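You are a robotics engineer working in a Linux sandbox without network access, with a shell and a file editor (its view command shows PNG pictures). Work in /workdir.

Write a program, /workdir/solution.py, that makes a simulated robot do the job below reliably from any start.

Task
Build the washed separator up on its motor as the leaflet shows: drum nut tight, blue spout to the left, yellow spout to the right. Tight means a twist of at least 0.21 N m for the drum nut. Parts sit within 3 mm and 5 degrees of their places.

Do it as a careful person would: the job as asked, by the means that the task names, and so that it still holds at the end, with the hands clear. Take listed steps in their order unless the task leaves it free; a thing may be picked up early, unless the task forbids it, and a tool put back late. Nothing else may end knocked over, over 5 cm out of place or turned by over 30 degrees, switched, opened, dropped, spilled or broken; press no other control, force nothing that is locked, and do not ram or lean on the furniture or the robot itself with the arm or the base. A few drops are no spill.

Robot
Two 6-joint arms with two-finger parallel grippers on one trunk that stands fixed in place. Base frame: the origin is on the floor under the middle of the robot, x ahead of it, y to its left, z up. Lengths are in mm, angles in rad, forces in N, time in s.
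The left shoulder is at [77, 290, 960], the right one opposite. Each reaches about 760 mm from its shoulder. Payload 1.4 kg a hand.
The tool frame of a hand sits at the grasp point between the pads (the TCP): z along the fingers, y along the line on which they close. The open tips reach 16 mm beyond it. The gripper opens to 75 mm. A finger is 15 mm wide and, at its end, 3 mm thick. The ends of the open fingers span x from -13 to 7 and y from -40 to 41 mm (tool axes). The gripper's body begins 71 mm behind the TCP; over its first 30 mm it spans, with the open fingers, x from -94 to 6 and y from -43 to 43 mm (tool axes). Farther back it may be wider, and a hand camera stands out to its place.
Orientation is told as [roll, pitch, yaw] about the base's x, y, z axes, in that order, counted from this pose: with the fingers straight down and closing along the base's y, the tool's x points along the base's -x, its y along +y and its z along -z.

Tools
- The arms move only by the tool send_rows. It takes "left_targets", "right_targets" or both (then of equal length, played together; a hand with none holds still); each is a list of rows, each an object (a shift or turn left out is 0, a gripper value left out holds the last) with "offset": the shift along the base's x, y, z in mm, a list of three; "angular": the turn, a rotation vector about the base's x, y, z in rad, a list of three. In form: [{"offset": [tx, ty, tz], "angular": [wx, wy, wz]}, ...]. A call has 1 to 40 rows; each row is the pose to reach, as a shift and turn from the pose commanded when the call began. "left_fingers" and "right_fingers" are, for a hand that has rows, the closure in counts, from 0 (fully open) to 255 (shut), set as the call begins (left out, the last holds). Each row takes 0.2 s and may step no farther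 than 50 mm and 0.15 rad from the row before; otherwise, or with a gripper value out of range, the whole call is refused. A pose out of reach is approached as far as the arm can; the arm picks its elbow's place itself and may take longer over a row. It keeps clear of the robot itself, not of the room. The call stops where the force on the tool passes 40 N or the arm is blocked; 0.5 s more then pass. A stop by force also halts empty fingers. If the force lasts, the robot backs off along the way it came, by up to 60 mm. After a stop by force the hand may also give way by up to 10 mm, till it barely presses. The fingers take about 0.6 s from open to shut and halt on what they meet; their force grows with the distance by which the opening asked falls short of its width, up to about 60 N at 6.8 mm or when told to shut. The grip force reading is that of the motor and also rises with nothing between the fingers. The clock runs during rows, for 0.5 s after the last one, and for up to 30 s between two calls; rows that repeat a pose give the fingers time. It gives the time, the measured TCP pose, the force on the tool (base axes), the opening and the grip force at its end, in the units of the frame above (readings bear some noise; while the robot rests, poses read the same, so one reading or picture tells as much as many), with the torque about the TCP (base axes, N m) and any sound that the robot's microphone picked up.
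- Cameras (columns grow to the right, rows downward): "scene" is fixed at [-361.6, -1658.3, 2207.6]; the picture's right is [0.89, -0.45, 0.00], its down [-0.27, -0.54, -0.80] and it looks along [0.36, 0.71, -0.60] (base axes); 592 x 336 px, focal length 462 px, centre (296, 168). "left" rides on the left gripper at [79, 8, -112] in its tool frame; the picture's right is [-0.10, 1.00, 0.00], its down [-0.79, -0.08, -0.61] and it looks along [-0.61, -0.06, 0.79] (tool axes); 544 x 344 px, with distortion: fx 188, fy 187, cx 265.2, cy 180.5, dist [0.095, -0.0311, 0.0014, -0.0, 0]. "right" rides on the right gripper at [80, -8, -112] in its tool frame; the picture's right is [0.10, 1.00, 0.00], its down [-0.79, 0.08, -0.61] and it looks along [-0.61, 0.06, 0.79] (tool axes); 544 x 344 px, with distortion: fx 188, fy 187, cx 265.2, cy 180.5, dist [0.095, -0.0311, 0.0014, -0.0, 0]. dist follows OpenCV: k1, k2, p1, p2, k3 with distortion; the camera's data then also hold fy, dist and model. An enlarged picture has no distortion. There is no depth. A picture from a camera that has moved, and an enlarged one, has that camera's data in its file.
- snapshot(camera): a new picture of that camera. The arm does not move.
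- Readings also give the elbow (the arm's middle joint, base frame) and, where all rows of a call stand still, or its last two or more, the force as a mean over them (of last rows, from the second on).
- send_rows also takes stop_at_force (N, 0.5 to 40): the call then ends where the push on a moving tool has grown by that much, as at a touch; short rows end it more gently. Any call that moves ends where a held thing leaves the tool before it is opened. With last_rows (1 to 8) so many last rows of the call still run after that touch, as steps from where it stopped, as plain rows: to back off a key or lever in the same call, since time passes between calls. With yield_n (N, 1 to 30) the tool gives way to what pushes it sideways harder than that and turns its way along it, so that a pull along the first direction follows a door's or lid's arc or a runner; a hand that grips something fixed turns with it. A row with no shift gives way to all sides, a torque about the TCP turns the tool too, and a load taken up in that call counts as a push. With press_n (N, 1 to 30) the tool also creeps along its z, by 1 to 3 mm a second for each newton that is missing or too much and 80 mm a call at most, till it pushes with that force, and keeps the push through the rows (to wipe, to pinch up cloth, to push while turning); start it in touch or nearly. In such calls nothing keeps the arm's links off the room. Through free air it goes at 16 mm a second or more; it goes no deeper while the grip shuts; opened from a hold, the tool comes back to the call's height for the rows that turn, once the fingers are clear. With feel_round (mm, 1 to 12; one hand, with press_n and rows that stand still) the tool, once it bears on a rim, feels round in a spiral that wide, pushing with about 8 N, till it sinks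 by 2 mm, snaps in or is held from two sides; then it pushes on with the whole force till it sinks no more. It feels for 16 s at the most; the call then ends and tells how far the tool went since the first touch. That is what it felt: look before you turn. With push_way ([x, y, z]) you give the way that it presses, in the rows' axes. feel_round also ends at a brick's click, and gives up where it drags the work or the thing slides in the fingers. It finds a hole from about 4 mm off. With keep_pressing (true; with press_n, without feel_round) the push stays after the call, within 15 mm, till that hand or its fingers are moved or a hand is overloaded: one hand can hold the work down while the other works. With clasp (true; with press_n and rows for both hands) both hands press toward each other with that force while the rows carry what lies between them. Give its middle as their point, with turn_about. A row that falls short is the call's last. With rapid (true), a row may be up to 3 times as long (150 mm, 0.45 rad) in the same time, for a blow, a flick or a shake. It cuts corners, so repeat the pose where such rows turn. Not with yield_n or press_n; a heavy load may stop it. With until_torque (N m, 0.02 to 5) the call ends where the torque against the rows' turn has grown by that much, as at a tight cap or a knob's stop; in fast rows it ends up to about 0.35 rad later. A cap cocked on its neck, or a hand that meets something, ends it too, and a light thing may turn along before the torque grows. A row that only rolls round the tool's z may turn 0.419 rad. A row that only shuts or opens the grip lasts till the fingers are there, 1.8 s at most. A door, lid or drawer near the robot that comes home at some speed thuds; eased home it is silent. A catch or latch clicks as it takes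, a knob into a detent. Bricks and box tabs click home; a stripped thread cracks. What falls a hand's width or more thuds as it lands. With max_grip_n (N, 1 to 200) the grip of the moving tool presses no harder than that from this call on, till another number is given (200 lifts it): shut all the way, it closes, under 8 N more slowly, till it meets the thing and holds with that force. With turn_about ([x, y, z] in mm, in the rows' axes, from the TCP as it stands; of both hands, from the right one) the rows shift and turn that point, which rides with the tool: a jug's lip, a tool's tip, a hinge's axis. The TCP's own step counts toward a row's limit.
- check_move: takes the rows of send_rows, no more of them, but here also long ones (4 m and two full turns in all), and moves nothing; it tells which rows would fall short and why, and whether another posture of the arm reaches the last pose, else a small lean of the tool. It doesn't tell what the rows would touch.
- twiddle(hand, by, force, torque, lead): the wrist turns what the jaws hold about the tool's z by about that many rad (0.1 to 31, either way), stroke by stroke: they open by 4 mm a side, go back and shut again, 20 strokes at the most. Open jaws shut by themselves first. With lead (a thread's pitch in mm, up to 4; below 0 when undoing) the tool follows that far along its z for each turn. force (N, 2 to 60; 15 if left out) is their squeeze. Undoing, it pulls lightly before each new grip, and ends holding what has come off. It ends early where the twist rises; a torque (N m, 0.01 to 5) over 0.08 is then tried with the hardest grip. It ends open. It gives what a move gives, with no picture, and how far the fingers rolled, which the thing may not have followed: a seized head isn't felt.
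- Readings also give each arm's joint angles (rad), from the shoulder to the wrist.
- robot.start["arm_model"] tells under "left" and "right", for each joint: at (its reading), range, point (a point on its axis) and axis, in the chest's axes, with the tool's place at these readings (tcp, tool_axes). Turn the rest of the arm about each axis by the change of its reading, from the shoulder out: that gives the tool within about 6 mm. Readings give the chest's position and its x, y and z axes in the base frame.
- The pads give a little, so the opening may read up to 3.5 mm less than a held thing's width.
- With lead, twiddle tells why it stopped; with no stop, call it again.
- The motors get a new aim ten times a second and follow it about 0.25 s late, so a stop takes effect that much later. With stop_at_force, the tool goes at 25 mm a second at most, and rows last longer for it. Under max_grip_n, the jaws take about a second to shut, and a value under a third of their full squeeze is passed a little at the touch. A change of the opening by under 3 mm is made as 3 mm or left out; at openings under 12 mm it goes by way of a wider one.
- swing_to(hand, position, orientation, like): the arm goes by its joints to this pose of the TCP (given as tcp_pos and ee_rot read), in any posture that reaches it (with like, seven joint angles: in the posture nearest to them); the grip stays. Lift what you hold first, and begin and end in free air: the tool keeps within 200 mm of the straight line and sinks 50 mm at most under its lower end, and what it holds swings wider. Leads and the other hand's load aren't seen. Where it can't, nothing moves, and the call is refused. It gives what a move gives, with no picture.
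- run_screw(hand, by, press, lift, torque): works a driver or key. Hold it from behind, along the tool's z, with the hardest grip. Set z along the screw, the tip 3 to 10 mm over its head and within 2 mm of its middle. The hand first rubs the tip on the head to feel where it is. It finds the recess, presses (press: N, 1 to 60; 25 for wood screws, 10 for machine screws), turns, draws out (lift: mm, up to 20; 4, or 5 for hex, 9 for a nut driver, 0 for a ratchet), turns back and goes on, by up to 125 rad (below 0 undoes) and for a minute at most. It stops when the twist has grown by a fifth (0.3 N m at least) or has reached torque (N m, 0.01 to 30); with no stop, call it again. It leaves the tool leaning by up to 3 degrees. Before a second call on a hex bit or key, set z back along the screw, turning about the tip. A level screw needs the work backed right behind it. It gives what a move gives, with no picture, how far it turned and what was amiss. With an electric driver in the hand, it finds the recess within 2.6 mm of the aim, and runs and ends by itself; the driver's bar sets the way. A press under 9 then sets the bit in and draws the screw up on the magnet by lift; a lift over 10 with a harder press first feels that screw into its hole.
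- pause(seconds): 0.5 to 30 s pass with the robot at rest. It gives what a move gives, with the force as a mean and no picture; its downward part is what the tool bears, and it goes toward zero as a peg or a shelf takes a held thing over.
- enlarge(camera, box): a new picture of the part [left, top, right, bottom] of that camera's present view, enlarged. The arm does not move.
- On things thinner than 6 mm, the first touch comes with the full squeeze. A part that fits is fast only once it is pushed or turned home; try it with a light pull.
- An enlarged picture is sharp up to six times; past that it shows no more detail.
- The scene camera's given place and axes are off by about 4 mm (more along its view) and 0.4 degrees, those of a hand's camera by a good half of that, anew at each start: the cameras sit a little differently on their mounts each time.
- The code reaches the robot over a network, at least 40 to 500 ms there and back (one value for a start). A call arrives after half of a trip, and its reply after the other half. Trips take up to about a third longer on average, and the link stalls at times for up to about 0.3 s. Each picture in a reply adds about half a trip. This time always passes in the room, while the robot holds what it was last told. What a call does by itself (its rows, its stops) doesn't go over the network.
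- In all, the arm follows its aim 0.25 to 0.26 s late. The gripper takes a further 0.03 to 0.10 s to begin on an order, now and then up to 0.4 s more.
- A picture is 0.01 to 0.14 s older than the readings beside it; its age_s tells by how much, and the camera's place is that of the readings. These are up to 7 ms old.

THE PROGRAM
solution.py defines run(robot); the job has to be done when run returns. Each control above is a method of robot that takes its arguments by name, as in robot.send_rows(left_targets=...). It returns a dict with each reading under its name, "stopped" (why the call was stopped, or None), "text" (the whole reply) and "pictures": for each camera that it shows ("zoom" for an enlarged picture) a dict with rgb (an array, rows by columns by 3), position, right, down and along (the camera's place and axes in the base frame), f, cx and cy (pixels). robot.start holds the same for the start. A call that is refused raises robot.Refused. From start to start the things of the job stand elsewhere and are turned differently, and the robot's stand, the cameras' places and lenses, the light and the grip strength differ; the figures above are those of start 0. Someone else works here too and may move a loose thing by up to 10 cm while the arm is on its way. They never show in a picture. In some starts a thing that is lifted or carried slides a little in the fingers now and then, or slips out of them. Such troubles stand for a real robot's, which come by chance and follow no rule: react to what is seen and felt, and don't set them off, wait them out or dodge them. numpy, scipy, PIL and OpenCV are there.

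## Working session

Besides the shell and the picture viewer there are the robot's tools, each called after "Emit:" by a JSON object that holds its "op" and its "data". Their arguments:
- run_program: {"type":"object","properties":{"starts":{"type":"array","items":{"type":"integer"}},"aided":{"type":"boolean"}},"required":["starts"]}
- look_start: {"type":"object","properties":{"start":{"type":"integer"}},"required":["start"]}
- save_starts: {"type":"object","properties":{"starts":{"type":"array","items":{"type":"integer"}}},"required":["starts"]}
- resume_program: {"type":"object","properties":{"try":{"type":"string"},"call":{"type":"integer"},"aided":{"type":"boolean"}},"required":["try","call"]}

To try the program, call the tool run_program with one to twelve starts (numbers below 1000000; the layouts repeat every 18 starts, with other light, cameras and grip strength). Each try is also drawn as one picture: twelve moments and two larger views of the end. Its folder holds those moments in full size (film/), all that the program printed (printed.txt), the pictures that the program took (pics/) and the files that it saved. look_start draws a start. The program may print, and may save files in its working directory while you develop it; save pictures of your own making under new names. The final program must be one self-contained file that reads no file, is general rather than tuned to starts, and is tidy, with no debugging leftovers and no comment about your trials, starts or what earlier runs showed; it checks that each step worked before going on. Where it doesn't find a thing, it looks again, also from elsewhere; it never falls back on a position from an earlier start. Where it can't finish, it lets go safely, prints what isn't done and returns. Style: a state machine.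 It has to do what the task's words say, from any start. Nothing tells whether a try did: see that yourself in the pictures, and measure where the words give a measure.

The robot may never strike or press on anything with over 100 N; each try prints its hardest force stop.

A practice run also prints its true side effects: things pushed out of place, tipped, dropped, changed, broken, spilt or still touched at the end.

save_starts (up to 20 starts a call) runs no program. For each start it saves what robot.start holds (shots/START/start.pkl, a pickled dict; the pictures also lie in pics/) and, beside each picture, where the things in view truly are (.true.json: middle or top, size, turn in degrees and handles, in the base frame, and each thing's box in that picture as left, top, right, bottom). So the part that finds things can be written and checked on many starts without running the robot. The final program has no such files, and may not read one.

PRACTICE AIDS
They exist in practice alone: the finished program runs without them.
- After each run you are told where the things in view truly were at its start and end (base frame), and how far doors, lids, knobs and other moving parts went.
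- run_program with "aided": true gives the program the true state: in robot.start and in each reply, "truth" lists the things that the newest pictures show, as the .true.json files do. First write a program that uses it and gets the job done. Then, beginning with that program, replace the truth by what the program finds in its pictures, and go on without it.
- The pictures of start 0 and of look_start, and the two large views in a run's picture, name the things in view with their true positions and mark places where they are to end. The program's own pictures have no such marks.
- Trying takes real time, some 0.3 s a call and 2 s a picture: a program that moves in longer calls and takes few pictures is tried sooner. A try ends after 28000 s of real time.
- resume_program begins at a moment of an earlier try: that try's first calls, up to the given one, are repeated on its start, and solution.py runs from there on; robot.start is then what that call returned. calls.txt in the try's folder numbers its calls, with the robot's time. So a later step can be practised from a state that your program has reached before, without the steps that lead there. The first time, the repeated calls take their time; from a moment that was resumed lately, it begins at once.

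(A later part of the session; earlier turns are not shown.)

```bash
cd /workdir && cat src/d_arm.py src/e_plan.py
```

```text
# ---------------------------------------------------------------- moving an arm

class Arm:
    """One arm with its gripper and camera; all poses are true ones, as far as they are known."""
    FRICTION_LAG = np.array([2.6, 5.0, 5.0, 4.0, 4.5, 4.0]) * 1e-3
    STIFFNESS = np.array([80., 80., 80., 10., 10., 10.])
    WIDEST = 75.0

    def __init__(self, robot, name, calibration):
        self.robot, self.name, self.calibration = robot, name, calibration
        self.foot = calibration.feet[name]
        self.lens = robot.start['pictures'][name]
        self.posture = Posture(self.read_joints(*read_pose(robot.start, name)), np.zeros(6))
        self.note(robot.start)
        self.relax()
        self.other = None

    def read_joints(self, pos, rot):
        return joints_for(pos - self.foot, rot)

    def set_posture(self, q):
        self.posture = Posture(q, np.clip(self.posture.slack + (q - self.posture.q) / 0.003, -1, 1))

    def note(self, reply):
        self.set_posture(self.read_joints(*read_pose(reply, self.name)))
        self.opening = reply[self.name + '_opening']
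        self.force = np.array(reply[self.name + '_contact_force'])
        self.moment = np.array(reply[self.name + '_moment'])

    def pose(self):
        return self.calibration.hand_pose(self.name, self.posture)

    def joints(self, pos, rot):
        return self.calibration.joints(self.name, pos, rot)

    def send(self, path, opening=None, **options):
        """Plays joint readings as rows. Returns why the call was stopped, or None."""
        start, start_rot, _, _ = chain(self.commanded)
        pos, rot, _, _ = chain(np.array(path))
        options[self.name + '_targets'] = [{'offset': (p - start).tolist(), 'angular': w.tolist()}
                                           for p, w in zip(pos, turn_vector(rot @ start_rot.T))]
        if opening is not None:
            options[self.name + '_fingers'] = int(round(255 * (1 - np.clip(opening / self.WIDEST, 0, 1))))
        reply = self.robot.send_rows(**options)
        self.commanded = np.array(path[-1])
        for arm in (self, self.other):
            arm.note(reply)
            if reply['stopped'] or arm is self and 'out of reach' in reply['text']:
                arm.relax()
        return reply['stopped']

    def relax(self):
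        """After a stop the robot takes the measured pose for the commanded one."""
        self.commanded, self.lead, self.trim, self.push = self.posture.q, np.zeros(6), np.zeros(6), np.zeros(6)

    def aim(self):
        """The joint readings at which the arm is meant to be."""
        return self.commanded - self.lead - self.trim - self.push

    def rows_along(self, joints, speed, pace):
        """Spaces rows along a dense joint path, easing in and out."""
        joints = np.vstack([self.aim(), joints])
        pos, rot, _, _ = chain(joints)
        cost = np.maximum.reduce([norm(np.diff(pos, axis=0)) / min(0.2 * speed, 42),
                                  norm(turn_vector(rot[1:] @ inverse(rot[:-1]))) / (0.115 * pace),
                                  abs(np.diff(joints, axis=0)).max(1) / 0.15])
        done = np.r_[0, np.cumsum(cost + 1e-9)]
        count = int(np.ceil(done[-1] + 0.9))
        ease = np.minimum(1, 0.55 * np.minimum(np.arange(count) + 1, count - np.arange(count)))
        marks = np.cumsum(ease) / ease.sum() * done[-1]
        return np.stack([np.interp(marks, done, column) for column in joints.T], 1)

    def follow(self, joints, speed=210, pace=1.0, **options):
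        """Moves through a dense path of joint readings, leading each joint by its friction."""
        rows = self.rows_along(joints, speed, pace)
        steps = np.diff(np.vstack([self.aim(), rows]), axis=0)
        for first in range(0, len(rows), 39):
            path = []
            for row, step in zip(rows[first:first + 39], steps[first:]):
                self.lead = np.clip(self.lead + 5 * step, -self.FRICTION_LAG, self.FRICTION_LAG)
                path.append(row + self.lead + self.trim + self.push)
            stopped = self.send(path + path[-1:], **options)
            if stopped:
                return stopped
        return None

    def trace(self, pos, rot, speed, **options):
        """Moves through a dense list of poses."""
        joints = self.joints(pos, rot)
        if joint_room(joints[-1]) < -0.02:
            raise Trouble('a pose is out of reach')
        return self.follow(joints, speed, **options)

    def move(self, pos, rot, speed=120, **options):
        """Moves in a straight line."""
        start, start_rot = self.calibration.hand_pose(self.name, Posture(self.aim()))
        twist = turn_vector(rot @ start_rot.T)
        t = np.linspace(0, 1, int(max(norm(pos - start) / 5, norm(twist) / 0.03)) + 2)[1:, None]
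        return self.trace(start + t * (pos - start), turn(t * twist) @ start_rot, speed, **options)

    def settle(self, pos, tolerance):
        """Nudges the hand against its friction till the readings put it at the place (per axis)."""
        for gain in (0.9, 0.7, 0.7, 0.7):
            now, rot = self.pose()
            miss = pos - now
            if norm(miss / tolerance) < 1:
                return
            nudge = self.joints(now + miss * min(gain, 8 / norm(miss)), rot) - self.joints(now, rot)
            self.trim = self.trim + nudge
            self.send([self.commanded + nudge] * 2)

    def circle(self, pos, rot, radius):
        """Feels once round a place, and back to it."""
        a = np.linspace(0, 3 * np.pi, 60)
        r = radius * np.minimum(1, np.minimum(a, a[::-1]) / (np.pi / 2))
        self.trace(pos + np.c_[r * np.cos(a), r * np.sin(a), 0 * a], rot, 3.5 * radius)

    def press(self, force):
        """Bears straight down with this force (N), by leading each soft joint as far as its share needs."""
        tcp, _, points, axes = chain(self.posture.q)
        torques = np.array([axis @ np.cross(tcp - point, -force * UP) for point, axis in zip(points, axes)]) / 1000
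        change, self.push = torques / self.STIFFNESS - self.push, torques / self.STIFFNESS
        if abs(change).max() > 0.002:
            self.send(self.commanded + np.outer([0.25, 0.5, 0.75, 1, 1], change))

    def grip(self, opening, force=None):
        options = {} if force is None else {'max_grip_n': force}
        return self.send([self.commanded], opening, **options)

    def look(self, points=None):
        """A picture: the whole view, or an enlargement round the given points."""
        if points is not None:
            pixels = View(self.lens, *self.calibration.camera_pose(self.name, self.posture)).project(points)
        for _ in range(3):
            if points is None:
                picture = self.robot.snapshot(camera=self.name)['pictures'][self.name]
            else:
                picture = enlarge(self.robot, self.name, pixels, self.lens['rgb'].shape)
            eye, axes = camera_place(picture)
            mount_eye, mount_axes = self.calibration.mounts[self.name]
            rot = axes @ mount_axes.T
            before = self.pose()[0]
            self.set_posture(self.read_joints(eye - rot @ mount_eye, rot))
            if norm(self.pose()[0] - before) < 1.5:
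                break
        view = View(picture, *self.calibration.camera_pose(self.name, self.posture))
        view.posture, view.hand = self.posture, self.name
        pos, rot = self.pose()
        solids = [np.array(PALM)] + mirrored(FINGER_TIP, self.opening) + mirrored(FINGER_ROOT, self.opening)
        view.hide([pos + solid @ rot.T for solid in solids], int(view.focal[0] / 110) + 1)
        return view

    def refresh(self, view):
        """Puts a view's camera where the calibration now has it."""
        view.eye, view.axes = self.calibration.camera_pose(self.name, view.posture)
        return view


def sight_fingers(arm):
    """Finds the open fingertips against something pale, to learn how the camera sits on the hand."""
    pos, rot = arm.pose()
    tips = np.array([point for point, in mirrored([FINGER_POINT], arm.opening)])
    view = arm.look(pos + (tips[:, None] + grid([9, 9, 9], 9)).reshape(-1, 3) @ rot.T)
    pos, rot = arm.pose()
    grey = np.log(view.image.mean(2) + 20)
    shifts = grid([3.5, 3.5, 0], 0.1)[:, :2] / view.pixel_size(pos)
    found = []
    for tip, solid in zip(tips, mirrored(FINGER_TIP, arm.opening)):
        corners = cv2.convexHull(view.project(pos + solid @ rot.T).astype(np.float32))[:, 0]
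        point = view.project(pos + rot @ tip)
        sides = np.roll(corners, -1, 0) - corners
        line = np.vstack([corner + np.arange(0, 1, 1.5 / norm(side))[:, None] * side
                          for corner, side in zip(corners, sides)])
        line = line[norm(line - point) < 11 / view.pixel_size(pos)]
        outward = unit(line - point - 8 / view.pixel_size(pos) * unit(corners.mean(0) - point))
        step = (view.at(grey, line + 2 * outward + shifts[:, None])
                - view.at(grey, line - 2 * outward + shifts[:, None])).mean(1)
        if step.max() > 0.15:
            found.append((tip, (point + shifts[step.argmax()] - view.centre) / view.focal))
    _, axes = arm.calibration.mount(arm.name)
    for tip, ray in found:
        seen = axes.T @ rot.T @ view.axes @ np.r_[ray, 1]
        arm.calibration.tips[arm.name].append((tip, seen[:2] / seen[2]))
    return len(found)


def read_pose(reply, hand):
    return np.array(reply[hand + '_tcp_pos'], float), Rotation.from_euler('xyz', reply[hand + '_ee_rot']).as_matrix()


def enlarge(robot, camera, pixels, shape):
    """An enlarged picture round these pixels of the camera's whole view."""
    size = np.array(shape[1::-1], float)
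    low, high = np.clip(pixels.min(0), 0, size), np.clip(pixels.max(0), 0, size)
    half = size / 2 * np.clip(((high - low) / size).max(), 1 / 5.5, 0.95)
    middle = np.clip((low + high) / 2, half, size - half)
    box = np.rint(np.r_[middle - half, middle + half]).astype(int).tolist()
    return robot.enlarge(camera=camera, box=box)['pictures']['zoom']


def make_arms(robot):
    feet, mounts = {}, {}
    for hand in HANDS:
        points = robot.start['arm_model'][hand]['point']
        feet[hand] = np.array(robot.start['chest position']) + [points[0][0], points[0][1], points[1][2]]
        pos, rot = read_pose(robot.start, hand)
        eye, axes = camera_place(robot.start['pictures'][hand])
        mounts[hand] = rot.T @ (eye - pos), rot.T @ axes
    calibration = Calibration(feet, mounts)
    left, right = (Arm(robot, hand, calibration) for hand in HANDS)
    left.other, right.other = right, left
    return calibration, {'left': left, 'right': right}


def frame_points(body, margin):
    """Points round a body, to aim a picture by."""
    a = np.linspace(0, 2 * np.pi, 12, endpoint=False)
    rims = body.shape.rims
    ring = np.c_[np.cos(a), np.sin(a), 0 * a]
    return body.pos + np.vstack([ring * (r + margin) + (z + side * margin / 2) * UP
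                                 for r, z in rims[:, :2] for side in (1, -1)]) @ body.rot.T


# ---------------------------------------------------------------- the things on the table, and ways among them

# Spheres that cover the robot: x, y, z in hand axes and radius. A finger's count from its pad.
FINGER_SPHERES = np.array([(-4.5, 1.5, -14, 2), (4, 1.5, -14, 2), (-4.5, 2, -6, 2.5), (9, 2, -6, 2.5),
                           (-3.5, 3, 5, 3.5), (17, 2.5, 5, 3.5), (-2, 5, 18, 5), (24, 4, 18, 5), (2, 9, 35, 9),
                           (34, 7, 35, 8), (6, 13, 54, 13), (44, 10, 54, 12), (20, 12, 72, 14), (76, 10, 70, 12)])
BODY_SPHERES = np.array([(x, y, 86, 20) for x in (12, 45, 78) for y in (-26, 0, 26)]
                        + [(x, y, 78, 8) for x in (2, 30, 58, 86) for y in (-36, 36)]
                        + [(44, 0, z, 33) for z in (115, 145, 175)]
                        + [(x, 0, 127, 13) for x in (0, -25, -50)] + [(-87, 0, 122, 27), (82, 0, 102, 18)])
LINK_RADII = np.array([37, 42, 50, 42, 42, 42, 44, 50])
TIP_SPHERES = 6


def carried(spheres, pos, rot):
    """Spheres (x, y, z, radius) of a frame at these poses."""
    points = pos[..., None, :] + spheres[:, :3] @ inverse(rot)
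    return np.concatenate([points, np.broadcast_to(spheres[:, 3:], points.shape[:-1] + (1,))], -1)


def arm_spheres(arm, q, opening, load=()):
    """Spheres round the arm at these joint readings: the fingers' tips first, the load last."""
    fingers = np.stack([(FINGER_SPHERES + [0, opening / 2, 0, 0]) * [1, side, 1, 1] for side in (1, -1)], 1)
    pos, rot = arm.calibration.hand_pose(arm.name, Posture(q))
    _, _, (_, shoulder, elbow, cuff, wrist, _), axes = chain(q)
    links = np.stack([wrist + 60 * axes[4], (wrist + cuff) / 2, (shoulder + elbow) / 2]
                     + [cuff + t * (elbow - cuff) for t in np.linspace(0, 1, 5)], -2) + arm.foot
    return np.concatenate([carried(np.vstack([fingers.reshape(-1, 4), BODY_SPHERES]), pos, rot),
                           np.concatenate([links, 0 * links[..., :1] + LINK_RADII[:, None]], -1),
                           carried(np.reshape(load, (-1, 4)), pos, rot)], -2)


class Part:
    """One of the things to be built in. Its body is None while its place is not known."""

    def __init__(self, kind, seat):
        self.kind, self.seat = kind, seat
        self.body = self.landmark = self.hold = None
        self.height = kind.rest
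        self.last_seen = None
        self.placed = False
        self.troubles = 0

    def forget(self, pos):
        self.body, self.landmark, self.last_seen = None, None, pos

    def spheres(self):
        """Spheres along its outline, in its own frame."""
        shape = self.kind.shape
        corners = cv2.approxPolyDP(shape.profile.astype(np.float32), 2, True)[:, 0]
        rings = [np.c_[r * np.cos(a), r * np.sin(a), z + 0 * a, 1 + 0 * a] for r, z in corners
                 for a in [np.linspace(0, 2 * np.pi, int(r / 3) + 4, endpoint=False)]]
        return np.vstack(rings + ([TUBE] if self.kind.tube else []))


class Scene:
    """All that is known to stand on the table."""
    PEDESTAL = Shape([(0, -70), (90, -70), (90, 60), (0, 60)])
    AMPLE = 35.0

    def __init__(self, calibration, arms):
        self.calibration, self.arms = calibration, arms
        self.motor = Part(MOTOR, 0)
        self.parts = [Part(kind, kind.seat + DISC_PITCH * (kind is DISC) * LEAFLET[:k].count(DISC))
                      for k, kind in enumerate(LEAFLET)]
        self.supports = []
        self.rails = np.zeros((0, 4))
        self.unknown_height = 125.0

    def bodies(self, but=None):
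        return [part.body for part in [self.motor] + self.parts if part.body is not None and part is not but]

    def gaps(self, spheres, other=None, but=None, own=None):
        """How far each sphere is from the things on the table and from the other arm, if that is given."""
        points, reach = spheres[..., :3], spheres[..., 3:] + self.AMPLE
        gap = np.minimum(points[..., 2] - self.calibration.table - self.unknown_height, reach[..., 0])
        low, high = (points - reach).reshape(-1, 3).min(0), (points + reach).reshape(-1, 3).max(0)
        pedestals = [Body(self.PEDESTAL, arm.foot) for arm in self.arms.values()]
        for body in self.bodies(but) + self.supports + pedestals:
            middle = body.point((body.shape.top + body.shape.bottom) / 2)
            extent = np.array([body.shape.radius] * 2 + [(body.shape.top - body.shape.bottom) / 2])
            if (middle + extent > low).all() and (middle - extent < high).all():
                near = (abs(points - middle) < extent + reach).all(-1)
                if body is own:
                    near[..., :2 * TIP_SPHERES] = False
                if body in pedestals:
                    near &= spheres[..., 3] < 50
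                gap[near] = np.minimum(gap[near], body.shape.distance(body.local(points[near])))
        groups = [self.rails]
        if other is not None:
            groups.append(arm_spheres(other, other.posture.q, other.opening)[2 * TIP_SPHERES:] + [0, 0, 0, 6])
        groups += [carried(TUBE, part.body.pos, part.body.rot) for part in self.parts
                   if part.kind.tube and part.body is not None and part is not but]
        for group in groups:
            if len(group):
                around = group[:, 3].max() + reach
                near = ((points > group[:, :3].min(0) - around) & (points < group[:, :3].max(0) + around)).all(-1)
                apart = cdist(points[near], group[:, :3]) - group[:, 3]
                gap[near] = np.minimum(gap[near], apart.min(1))
        return gap - spheres[..., 3]

    def pose_costs(self, arm, pos, rot, opening, but=None, own=None):
        """What speaks against each pose: little room for the joints or round the hand."""
        q = arm.joints(pos, rot)
        room = joint_room(q)
        costs = np.full(room.shape, np.inf)
        k = room > 0.03
        if k.any():
            spheres = arm_spheres(arm, q[k], opening)
            tips = np.arange(spheres.shape[1]) < 2 * TIP_SPHERES
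            gap = self.gaps(spheres, None, but, own)
            ease = np.where(tips, gap / 3, (gap - 2) / np.clip(1.3 * spheres[..., 3], 6, 22)).min(1)
            costs[k] = np.where(ease > 0, 2 * np.maximum(0, 1 - ease) ** 2 + 2 * np.maximum(0, 1 - room[k] / 0.3) ** 2,
                                np.inf)
        return costs

    def route(self, arm, goal, opening, part=None):
        """A dense joint path to the goal that keeps clear of things, with the part that is held."""
        load = () if part is None else carried(part.spheres(), *part.hold)
        nodes = [arm.aim(), goal]
        for q in list(nodes):
            pos, rot = self.calibration.hand_pose(arm.name, Posture(q))
            inward = unit((arm.foot - pos) * FLAT)
            for rise, back in ((35, 0), (70, 0), (70, 60), (110, 0), (110, 70), (160, 0), (160, 80), (160, 160),
                               (220, 0), (220, 100), (220, 200), (290, 100), (290, 220)):
                tilts = turn(np.outer([0, 0.15, 0.3, 0.45], np.cross(UP, inward))) @ rot
                options = arm.joints(pos + rise * UP + back * inward, tilts)
                nodes += list(options[joint_room(options) > 0.05][:1])
        nodes = np.array(nodes)

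        def gaps(path):
            return self.gaps(arm_spheres(arm, path, opening, load), arm.other)

        def stretch(i, j):
            count = int(max(lengths[i, j] / 9, 3))
            return np.linspace(nodes[i], nodes[j], count)

        places = np.stack([chain(nodes)[0], chain(nodes)[2][4]], 1)
        lengths = np.maximum(norm(places[:, None] - places).max(-1), 150 * abs(nodes[:, None] - nodes).max(-1))
        at_ends = gaps(nodes[:2]).min(-1)
        for margin in (22, 14, 8):
            costs, checked = lengths + 25, set()
            while True:
                total, before = dijkstra(costs, indices=0, return_predecessors=True)
                if not np.isfinite(total[1]):
                    break
                way = [1]
                while way[0] != 0:
                    way.insert(0, before[way[0]])
                legs = list(zip(way, way[1:]))
                for leg in [leg for leg in legs if leg not in checked]:
                    path = stretch(*leg)
                    from_ends = norm(chain(path)[0][:, None] - places[:2, 0])
                    wanted = np.minimum(margin, (at_ends - 2.5 + 0.012 * margin * from_ends).min(1))
                    checked.add(leg)
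                    if (gaps(path).min(-1) < wanted).any():
                        costs[leg] = np.inf
                        break
                else:
                    return np.vstack([stretch(*leg) for leg in legs])
        raise Trouble('there is no clear way')


class Plan:
    """How a part goes from where it is to a goal: by which arm, held how, turned which way."""
    PITCHES = np.arange(0, 1.1, 0.07)
    YAWS = np.linspace(-np.pi, np.pi, 48, endpoint=False)
    STAND_OFF = (45.0, 6.0)
    HOVER = 12.0

    def __init__(self, scene, part, goal):
        self.scene, self.part = scene, part
        self.sides = np.array([1, -1] if part.kind.grip.offset else [0])
        on_axis = norm((part.body.pos - goal.pos) * FLAT) < 30
        self.lift = goal.pos[2] - part.seat + part.kind.clear + self.HOVER - part.body.pos[2] if on_axis else part.kind.lift
        take = self.costs(part.body, [self.lift], self.STAND_OFF[0])
        rise = part.kind.clear + self.HOVER - part.seat - part.kind.drop
        put = self.costs(goal, [0.35 * rise, rise], 15, part.kind.drop)
        best = self.join(take, put)
        self.goal, self.final = goal, True
        if best[0] > 5:
            detour = min(self.detours(take, put), key=lambda way: way[0], default=(np.inf,))
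            if detour[0] + 3 < best[0]:
                _, best, self.goal = detour
                self.final = False
        if not np.isfinite(best[0]):
            raise Trouble('no grip on the %s is in reach' % part.kind.name)
        self.cost, hand, side, pitch, take_yaw, put_yaw = best
        self.arm, self.side = scene.arms[HANDS[hand]], self.sides[side]
        self.take_rot = attitude(self.yaw(part.body) + self.YAWS[take_yaw], self.PITCHES[pitch])
        self.put_rot = attitude(self.yaw(self.goal) + self.YAWS[put_yaw], self.PITCHES[pitch])

    def retreat(self):
        """How far the open hand rises from the part till it is over everything there."""
        kind = self.part.kind
        return max(kind.depth() + 15, self.final * (kind.clear + 10 - self.part.seat - kind.drop - kind.grip.height))

    def yaw(self, body):
        return bearing(body.rot[:, 0]) if self.part.kind.tube else 0.0

    def costs(self, body, lifts, above, drop=0.0, bare=False):
        """The costs of having the hand on the part there, by hand, side, pitch and yaw from the part's."""
        scene, part, grip = self.scene, self.part, self.part.kind.grip
        yaws = self.yaw(body) + self.YAWS
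        rot = attitude(yaws[None], self.PITCHES[:, None])
        pos = grip.hand_place(body.pos, rot, self.sides[:, None, None, None]) + drop * UP
        rot = np.broadcast_to(rot, pos.shape + (3,))
        kept, part.body = part.body, None if bare else body
        table = []
        for arm in scene.arms.values():
            aside = wrap(yaws - bearing(body.pos - arm.foot))
            costs = np.broadcast_to(np.where(abs(aside) < 1.7, 0.4 * aside ** 2 + 1.2 * self.PITCHES[:, None], np.inf),
                                    pos.shape[:-1]).copy()
            worst = np.zeros(costs.shape)
            stations = [(pos + lift * UP, grip.width, part) for lift in lifts]
            stations += [(pos + lift * UP, grip.opening, None) for lift in (0, part.kind.depth() + above)]
            for place, opening, but in stations:
                k = np.isfinite(costs + worst)
                if k.any():
                    worst[k] = np.maximum(worst[k], scene.pose_costs(arm, place[k], rot[k], opening, but, part.body))
            table.append(costs + worst)
        part.body = kept
        return np.array(table)

    def join(self, take, put):
        """The cheapest pairing: cost, hand, side, pitch, and the yaws for taking and putting."""
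        if self.part.kind.tube:
            total = take + put
            k = np.unravel_index(total.argmin(), total.shape)
            return total[k], *k, k[-1]
        total = take.min(-1) + put.min(-1)
        k = np.unravel_index(total.argmin(), total.shape)
        return total[k], *k, take[k].argmin(), put[k].argmin()

    def detours(self, take, put):
        """Ways by a free spot of the table, where the part changes hands or is gripped anew."""
        scene, part = self.scene, self.part
        spots = scene.area[scene.area[:, 0] < scene.motor.body.pos[0] - 20]
        spots = np.c_[spots, np.full(len(spots), scene.calibration.table)]
        outline = part.spheres()
        ring = outline[:len(outline) - len(TUBE) * bool(part.kind.tube)]

        def room(spheres, pos, rot):
            raised = carried(spheres, pos, rot)
            kept, scene.unknown_height = scene.unknown_height, -100.0
            gaps = scene.gaps(raised, None, part).min(-1)
            scene.unknown_height = kept
            return gaps

        free = room(ring, spots, LEVEL)
        merit = np.where(free > 14, np.minimum(free, 35) - 0.05 * norm(spots - scene.motor.body.pos), -np.inf)
        for k in peaks(spots, merit, 55, 12):
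            there = self.costs(Body(part.kind.shape, spots[k]), [40], self.STAND_OFF[0], bare=True)
            for n in range(0, len(self.YAWS), 2) if part.kind.tube else [0]:
                rot = about(2, n * 2 * np.pi / len(self.YAWS))
                if part.kind.tube and room(TUBE, spots[k], rot) < 14:
                    continue
                turned = np.roll(there, -n, -1)
                first = self.join(take, turned)
                yield first[0] + 1.3 * self.join(turned, put)[0], first, Body(part.kind.shape, spots[k], rot)


class Strokes:
    """The drum spins freely: where one hand holds its cover, and the arc in which the other turns the nut."""
    STEP = 0.07
    APART = 10.0
    WAY_IN = np.array([(0, 0, 0), (0, 0, 22), (-25, 0, 50)])

    def __init__(self, scene, cover, nut):
        self.scene, self.cover, self.nut = scene, cover, nut
        self.seat = cover.body.point(COVER.shape.top)
        arms = list(scene.arms.values())
        best = max((way for pair in (arms, arms[::-1]) for way in self.ways(*pair)), key=lambda way: way[0], default=None)
        if best is None:
            raise Trouble('there is no room to hold the drum and turn the nut')
        self.merit, self.holder, self.turner, self.hold_yaw, self.hold_pitch, self.pitch, self.start, self.end = best

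    def holder_pose(self, stage, yaw=None, pitch=None):
        yaw, pitch = (self.hold_yaw, self.hold_pitch) if yaw is None else (yaw, pitch)
        rot = attitude(yaw, pitch)
        return DRUM_GRIP.hand_place(self.cover.body.pos, rot, 0) + about(2, yaw) @ self.WAY_IN[stage], rot

    def turner_pose(self, yaw, lift=0.0):
        rot = attitude(yaw, self.pitch)
        return TURNING_GRIP.hand_place(self.seat + lift * UP, rot, 0), rot

    def ways(self, holder, turner):
        scene, foot = self.scene, self.seat
        hold_yaws, hold_pitches = (a.ravel() for a in np.meshgrid(
            bearing(foot - holder.foot) + np.arange(-1.2, 1.21, 0.12), np.arange(0.7, 1.5, 0.08)))
        poses = [self.holder_pose(stage, hold_yaws, hold_pitches) for stage in range(len(self.WAY_IN))]
        hold_costs = np.max([scene.pose_costs(holder, *pose, Arm.WIDEST, self.cover) for pose in poses], 0)
        yaws = bearing(foot - turner.foot) + np.arange(1.6, -1.61, -self.STEP)
        pitches = np.arange(0.14, 0.8, 0.07)
        rot = attitude(yaws[None], pitches[:, None])
        pos = TURNING_GRIP.hand_place(foot, rot, 0)
        free = np.all([scene.pose_costs(turner, pos + rise * UP, rot, NUT.grip.opening, self.nut) < 1.7
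                       for rise in (3, 32)], 0)
        if not free.any():
            return
        own = arm_spheres(turner, turner.joints(pos[free], rot[free]), NUT.grip.opening)
        for k in np.flatnonzero(hold_costs < 1.7):
            other = arm_spheres(holder, holder.joints(poses[0][0][k], poses[0][1][k]), DRUM_GRIP.width)
            apart = (cdist(own[..., :3].reshape(-1, 3), other[:, :3]) - other[:, 3]).min(1).reshape(len(own), -1)
            clear = free.copy()
            clear[free] = (apart - own[..., 3]).min(1) > self.APART
            for pitch, row in zip(pitches, clear):
                for first, last in np.flatnonzero(np.diff(np.r_[0, row, 0])).reshape(-1, 2):
                    arc = min(yaws[first] - yaws[last - 1], 2.0)
                    if arc > 0.4:
                        yield (np.log(arc) - 0.35 * hold_costs[k] - 0.5 * pitch, holder, turner, hold_yaws[k],
                               hold_pitches[k], pitch, yaws[first], yaws[first] - arc)
```

```bash
cd /workdir && cat src/f_find.py lib.py lg.sh rs.py
```

```text
# ---------------------------------------------------------------- looking for things

class Eyes:
    """Finds and measures things with the hands' cameras, and learns the arms' errors from them."""
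    # Where to look over the table from: bearing (toward the other arm), reach, height and pitch.
    POSTS = ((0.5, 390, 1010, 0.25), (0.6, 270, 990, -0.05), (-0.35, 270, 990, -0.05), (-0.4, 400, 1010, 0.3),
             (0.05, 430, 990, 0.3), (0.95, 360, 1000, 0.15), (-0.85, 350, 1000, 0.15))
    REST = (-0.6, 300, 1030, 0.3)
    SURE = 0.72

    def __init__(self, scene):
        self.scene, self.calibration, self.arms = scene, scene.calibration, scene.arms
        self.motor_views = []
        self.support_marks = []

    def travel(self, arm, pos, rot, opening=None, part=None):
        """Takes the hand to a pose by a clear way, with the other arm at rest."""
        for other in self.arms.values():
            if other is not arm:
                self.rest(other)
        self.go(arm, arm.joints(pos, rot), opening, part)

    def go(self, arm, goal, opening=None, part=None):
        if joint_room(goal) < 0:
            raise Trouble('a pose is out of reach')
        for _ in range(3):
            early = opening is not None and all(self.scene.gaps(arm_spheres(arm, arm.posture.q, width)).min() > 10
                                                for width in np.linspace(arm.opening, opening, 4))
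            path = self.scene.route(arm, goal, max(arm.opening, opening if early else 0), part)
            stopped = arm.follow(path, opening=opening if early else None)
            if not stopped or norm(chain(goal)[0] - chain(arm.posture.q)[0]) < 6:
                return arm.grip(opening) if opening is not None and not early else None
            if part is not None and arm.opening < part.kind.grip.width - 5:
                break
        raise Trouble('the arm was stopped: %s' % stopped)

    def rise(self, arm, height):
        """Takes the hand straight up, by as much of this height as is in reach."""
        pos, rot = arm.pose()
        heights = np.linspace(0, max(height, 0), 12)
        heights = heights[np.cumprod(joint_room(arm.joints(pos + heights[:, None] * UP, rot)) > 0) > 0]
        if len(heights) and heights[-1] > 2:
            arm.move(pos + heights[-1] * UP, rot, 50)

    def post_pose(self, arm, post):
        heading, reach, height, pitch = post
        yaw = -np.sign(arm.foot[1]) * heading
        pos = arm.foot * FLAT + about(2, yaw) @ [reach, 0, height]
        options = attitude(yaw, pitch + np.arange(0, 0.6, 0.04))
        return pos, options[np.argmax(joint_room(arm.joints(pos, options)) > 0.08)]

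    def rest(self, arm):
        pos, rot = self.post_pose(arm, self.REST)
        if norm(arm.pose()[0] - pos) > 60:
            self.go(arm, arm.joints(pos, rot))

    def overlook(self, arm, post):
        self.travel(arm, *self.post_pose(arm, post), opening=Arm.WIDEST)
        return arm.look()

    def face(self, arm, point, distance, yaw=0.0, pitch=0.2, above=0.25, opening=None):
        """Brings the camera this far from the point, as near to the wanted attitude as there is room for."""
        yaws, pitches, distances = (a.ravel() for a in np.meshgrid(
            np.arange(-1.2, 1.21, 0.15), np.arange(-0.2, 1.01, 0.1), distance + np.array([0, 35, 80, 140, 220])))
        rot = attitude(bearing(point - arm.foot) + yaws, pitches)
        eye = self.calibration.mount(arm.name)[0]
        sight = about(1, above) @ unit([0, 0, -16] - eye)
        pos = point - distances[:, None] * (rot @ sight) - rot @ eye
        costs = (self.scene.pose_costs(arm, pos, rot, opening or arm.opening) + 2 * (yaws - yaw) ** 2
                 + 3 * (pitches - pitch) ** 2 + (distances - distance) / 100)
        if not np.isfinite(costs.min()):
            raise Trouble('there is no place to look from')
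        self.travel(arm, pos[costs.argmin()], rot[costs.argmin()], opening)

    def examine(self, arm, guess, leeway, but=None):
        """An enlarged picture of a body, with room for a spout's tube, and the fit to it."""
        points = frame_points(guess, 5 + 2 * leeway[0])
        if but is not None and but.kind.tube:
            points = np.vstack([points, guess.pos + grid([125, 125, 0], 125)[1::2]])
        view = arm.look(points)
        return view, match(view, guess, leeway, self.scene.bodies(but))

    def learn(self):
        """Solves the calibration anew and moves the known things with it."""
        self.calibration.solve()
        scene = self.scene
        for part in [scene.motor] + scene.parts:
            if part.placed:
                part.body.pos = scene.motor.body.point(part.seat)
            elif part.body is not None and part.landmark is not None:
                part.body.pos = self.calibration.place(part.landmark, part.height)
        for body, (landmark, height) in zip(scene.supports, self.support_marks):
            body.pos = self.calibration.place(landmark, height)

    def orient(self, arm):
        """Sights the spouts, which stand out by their colour, while the camera may still be many degrees off."""
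        spouts = [part for part in self.scene.parts if part.kind.tube]
        places = grid([330, 700, 0], 7) + [470, 0, self.calibration.table]
        for post in self.POSTS:
            view = self.overlook(arm, post)
            pos, rot = arm.pose()
            eye, axes, found = view.eye, view.axes, []
            for error in np.array([0, -4, 4, -8, 8, -12, 12]) * DEG:
                tilt = turn(error * rot[:, 1])
                view.eye, view.axes = pos + tilt @ (eye - pos), tilt @ axes
                for part in spouts:
                    for _, place in seek(view, part.kind.shape, places, 1):
                        fit = match(view, Body(part.kind.shape, place), (5, 5, 12, 0.05))
                        found.append((fit.support * min(fit.count, 120), part,
                                      Body(fit.shape, eye + (fit.pos - view.eye) @ tilt, tilt.T @ fit.rot)))
            for _, part, guess in sorted(found, key=lambda entry: -entry[0])[:2]:
                close, fit = self.examine(arm, guess, (3, 3, 8, 0.03))
                if fit.support > 0.85 and fit.count > 150:
                    self.calibration.add(arm.name, close, fit, self.calibration.new_landmark(fit.pos), 0)
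                    self.calibration.solve(4)
                    return self.learn()
        raise Trouble('no spout is to be seen')

    def study_motor(self, arm):
        """Sights the motor from several sides, and the fingertips against it."""
        motor = self.scene.motor
        for distance, yaw, pitch in ((300, 0.6, 0.25), (280, 0, 0.7), (290, -0.6, 0.35)):
            self.face(arm, motor.body.point(60), distance, yaw, pitch, 0.3)
            view, fit = self.examine(arm, motor.body, (8, 8, 6, 0.02), motor)
            if fit.support > self.SURE:
                self.calibration.add(arm.name, view, fit, motor.landmark, 0)
                self.motor_views.append((view, fit))
                self.learn()
        for yaw in (0, 0.4, -0.4):
            self.face(arm, motor.body.point(90), 230, yaw, 0.3, 0, opening=36)
            if sight_fingers(arm) == 2:
                break
        self.learn()

    def read_motor_turn(self):
        angles = np.arange(-30, 30.1, 0.25) * DEG
        scores = sum(lug_scores(view, fit, angles) for view, fit in self.motor_views)
        self.scene.motor.body.rot = about(2, angles[np.argmax(scores)])

    def places_for(self, kind, height):
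        """Where on the table a part of this kind may be, given what is known to stand there."""
        places = grid([330, 800, 0], np.clip(kind.shape.radius / 7, 3, 6)) + [470, 0, self.calibration.table + height]
        places = places[np.min([norm((places - arm.foot) * FLAT) for arm in self.arms.values()], 0) < 740]
        for body in self.scene.bodies():
            places = places[norm((places - body.pos) * FLAT) > 0.8 * (min(body.shape.radius, 60) + kind.shape.radius)]
        return places

    def recognise(self, arm, view, parts, heights=None):
        """Seeks the parts in a whole view, and takes a closer look at what seems to be one."""
        for kind in dict.fromkeys(part.kind for part in parts):
            missing = [part for part in parts if part.kind is kind and part.body is None]
            arm.refresh(view)
            found = []
            for height in (heights or [kind.rest]) if missing else ():
                for _, place in seek(view, kind.shape, self.places_for(kind, height), len(missing) + 3):
                    fit = Fit(view, Body(kind.shape, place), (4, 4, 3, 0.015), self.scene.bodies(), 2.5)
                    if fit.support > 0.45 and view.sees(frame_points(fit, 0)).mean() > 0.65:
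                        found.append((fit, height))
            found.sort(key=lambda entry: -entry[0].support * entry[0].colour)
            misses = 0
            for rough, height in found:
                if missing and misses < 2 and all(
                        norm((rough.pos - body.pos) * FLAT) > kind.shape.radius for body in self.scene.bodies()):
                    if self.confirm(arm, missing[0], Body(kind.shape, rough.pos), height):
                        missing.pop(0)
                    else:
                        misses += 1

    def confirm(self, arm, part, guess, height):
        kind = part.kind
        view, fit = self.examine(arm, guess, (3, 3, 4, 0.015), part)
        if fit.support < self.SURE or fit.colour < 0.45 or abs(fit.measured.pos[2] - self.calibration.table - height) > 18:
            return False
        heading = tube_bearing(view, Body(kind.shape, fit.pos), self.scene.bodies(part)) if kind.tube else 0
        if heading is None:
            return False
        part.body, part.height = Body(kind.shape, fit.pos, about(2, heading)), height
        part.landmark = self.calibration.new_landmark(fit.pos)
        self.calibration.add(arm.name, view, fit, part.landmark, height)
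        if height == kind.rest and kind in SUPPORTS and self.scene.unknown_height:
            self.scene.supports.append(Body(SUPPORTS[kind], fit.pos))
            self.support_marks.append((part.landmark, height))
        self.learn()
        return True

    def sweep(self, parts, heights=None):
        """Looks over the table from one post after another till the parts are found."""
        for posts in (self.POSTS[:2], self.POSTS[2:4], self.POSTS[4:]):
            for hand in reversed(HANDS):
                for post in posts:
                    if any(part.body is None for part in parts):
                        self.recognise(self.arms[hand], self.overlook(self.arms[hand], post), parts, heights)

    def search(self, part):
        """Looks for a part round the place where it was last, then all over the table."""
        heights = list(dict.fromkeys([0, part.kind.rest, BOARD_TOP]))
        if part.last_seen is not None:
            point = part.last_seen * FLAT + self.calibration.table * UP
            arm = min(self.arms.values(), key=lambda arm: norm(point - arm.foot))
            for yaw in (0, 0.6, -0.6):
                if part.body is None:
                    self.face(arm, point, 320, yaw, 0.1, 0.3, Arm.WIDEST)
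                    self.recognise(arm, arm.look(), [part], heights)
        self.sweep([part], heights)

    def survey(self):
        """Finds the motor and, as far as they are to be seen, all parts."""
        scene = self.scene
        for arm in self.arms.values():
            self.orient(arm)
        self.sweep([scene.motor])
        if scene.motor.body is None:
            raise Trouble('the motor is not to be seen')
        for hand in reversed(HANDS):
            self.study_motor(self.arms[hand])
        self.read_motor_turn()
        self.sweep(sorted(scene.parts, key=lambda part: (part.kind.shape.colour in ('pale', 'black', 'brass'),
                                                         -part.kind.shape.radius)))
        self.lay_out()

    def lay_out(self):
        """Works out the rack's rails and the stretch of the table that things have stood on."""
        scene = self.scene
        scene.unknown_height = 0.0
        pegs = np.array([body.pos[:2] for body in scene.supports if body.shape is not STAND]).reshape(-1, 2)
        steps = (pegs[:, None] - pegs).reshape(-1, 2)
        steps = steps[(norm(steps) > 70) & (norm(steps) < 105)]
        heading = np.angle(np.exp(4j * bearing(steps)).sum()) / 4
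        for body in scene.supports:
            if body.shape is BOARD:
                scene.rails = carried(RAILS, body.pos, about(2, heading))
        places = grid([330, 800, 0], 20)[:, :2] + [470, 0]
        scene.area = places[Delaunay([body.pos[:2] for body in scene.bodies()]).find_simplex(places) >= 0]
import os; os.environ['OMP_NUM_THREADS']='1'; os.environ['OPENBLAS_NUM_THREADS']='1'
import glob,pickle,sys,time,types
sol=types.ModuleType('sol'); sys.modules['sol']=sol
for _f in sorted(glob.glob(globals().get('SRC','/workdir/src')+'/[a-y]*.py')): exec(compile(open(_f).read(),_f,'exec'),sol.__dict__)
globals().update({k:v for k,v in sol.__dict__.items() if not k.startswith('__')})
cv2.setNumThreads(1)
np.set_printoptions(precision=2,suppress=True,linewidth=200)
def draw(view,bodies,sc=1,others=(),label=''):
    im=(255*(view.rgb[:,:,::-1]/255.)**0.75).astype(np.uint8)
    e=cv2.morphologyEx(view.hidden,cv2.MORPH_GRADIENT,np.ones((2,2),np.uint8))>0; im[e]=(255,120,0)
    if sc!=1: im=cv2.resize(im,None,fx=sc,fy=sc,interpolation=cv2.INTER_CUBIC)
    for k,b in enumerate(bodies):
        rows=visible_edges(view,b,[o for o in list(bodies)+list(others) if o is not b],7)
        for u,v in (view.project(b.pos+rows[:,:3]@b.rot.T)+.5)*sc-.5:
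            if abs(u)<3000 and abs(v)<3000: cv2.circle(im,(int(u*16),int(v*16)),12,[(0,255,0),(255,0,255),(0,255,255)][k%3],-1,cv2.LINE_AA,4)
    cv2.putText(im,label,(3,im.shape[0]-6),0,.45,(0,255,255),1)
    return im
def tile(ims,cols,out='/workdir/v/a.png',sc=1):
    H=max(i.shape[0] for i in ims);W=max(i.shape[1] for i in ims);M=np.zeros(((len(ims)+cols-1)//cols*H,cols*W,3),np.uint8)
    for k,i in enumerate(ims): M[k//cols*H:k//cols*H+i.shape[0],k%cols*W:k%cols*W+i.shape[1]]=i
    cv2.imwrite(out,M if sc==1 else cv2.resize(M,None,fx=sc,fy=sc,interpolation=cv2.INTER_AREA))
NAMED={k:v for k,v in sol.__dict__.items() if isinstance(v,(Kind,Shape))}
NAMED.update({k+'.shape':v.shape for k,v in list(NAMED.items()) if isinstance(v,Kind)}); NAMED['PEDESTAL']=Scene.PEDESTAL
IDS={id(v):k for k,v in NAMED.items()}
def _vstate(self): return {k:v for k,v in self.__dict__.items() if k not in('image','maps')}
def _vset(self,d): self.__dict__.update(d); self.maps={}; self.image=cv2.GaussianBlur(self.rgb.astype(np.float32),(0,0),0.7)
View.__getstate__=_vstate; View.__setstate__=_vset
import gzip
def dump(obj,path,robot=None):
    class P(pickle.Pickler):
        def persistent_id(s,o): return 'robot' if o is robot and o is not None else IDS.get(id(o))
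    with gzip.open(path,'wb',compresslevel=1) as f: P(f).dump(obj)
def undump(path,robot=None):
    class U(pickle.Unpickler):
        def persistent_load(s,k): return robot if k=='robot' else NAMED[k]
    return U(gzip.open(path,'rb')).load()
def sname(shape): return IDS.get(id(shape),'?').split('.')[0]
Stack.hides=lambda s,p,e: np.zeros(len(p),bool)
#!/bin/bash
# lg.sh run from to
awk -v a=${2:-0} -v b=${3:-99999} '{n=substr($1,2)+0} n>=a&&n<=b' runs/$1/log.txt | sed 's/send_rows //; s/    */ /g; s/, /,/g; s/_fingers//; s/  */ /g' | cut -c1-${W:-190}
# python3 rs.py 011_start4 0123 [state]: choose the pickle for a resume
import sys,json,glob,os
d=json.load(open('/workdir/resume.json')) if os.path.exists('/workdir/resume.json') else {}
f=sorted(glob.glob(f'/workdir/runs/{sys.argv[1]}/s/{int(sys.argv[2]):04d}_{sys.argv[3] if len(sys.argv)>3 else ""}*'),key=os.path.getmtime)[0]
d[sys.argv[1].split('_start')[-1].split('_')[0]]=f; json.dump(d,open('/workdir/resume.json','w')); print(f)
```

Emit:
{"op": "resume_program", "data": {"try": "023_start4", "call": 470, "aided": true}}

```text
start 4: the program ran to its end; ended at 869 s after 58 calls; force stops 0; side effects: gs cream is still touched; picture: runs/027_start4/film.png
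truly, at the start (base frame, mm): drum base middle [396.0, -190.0, 771.0], turned -134.0 degrees; rubber ring middle [591.0, -606.0, 752.0], turned -95.0 degrees; cone disc middle [527.0, -335.0, 758.0], turned -95.0 degrees; cone disc middle [519.0, -422.0, 758.0], turned -95.0 degrees; cone disc middle [511.0, -510.0, 758.0], turned -95.0 degrees; cone disc middle [504.0, -597.0, 758.0], turned -95.0 degrees; cone disc middle [615.0, -342.0, 758.0], turned -95.0 degrees; cone disc middle [607.0, -430.0, 758.0], turned -95.0 degrees; dividing disc middle [599.0, -518.0, 763.0], turned -95.0 degrees; drum cover middle [360.0, -301.0, 754.0], turned 171.0 degrees; skim milk spout middle [376.0, 63.0, 747.0], turned 106.0 degrees; cream spout middle [587.0, -5.0, 755.0], turned 13.0 degrees; float chamber middle [454.0, 316.0, 751.0], turned -12.0 degrees; float middle [340.0, -683.0, 741.0], turned 143.0 degrees; milk bowl middle [644.0, 191.0, 769.0], turned -81.0 degrees; milk plug middle [404.0, -429.0, 780.0], turned -122.0 degrees
truly, at the end (base frame, mm): drum base middle [545.0, -200.0, 858.0], turned -137.0 degrees; drum cover middle [545.0, -200.0, 863.0], turned -174.0 degrees; skim milk spout middle [545.0, -161.0, 849.0], turned 92.0 degrees; cream spout middle [583.0, -6.0, 810.0], turned 13.0 degrees; float chamber middle [454.0, 316.0, 751.0], turned -12.0 degrees; float middle [340.0, -683.0, 741.0], turned 143.0 degrees; milk bowl middle [644.0, 191.0, 769.0], turned -81.0 degrees; milk plug middle [404.0, -429.0, 780.0], turned -122.0 degrees; drum nut middle [545.0, -200.0, 893.0], turned 5.0 degrees; plug stand middle [404.0, -429.0, 742.0], turned -122.0 degrees
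Trouble in state carry: there is no clear way
Trouble in state carry: there is no clear way
ended in None yellow spout 528 calls
```

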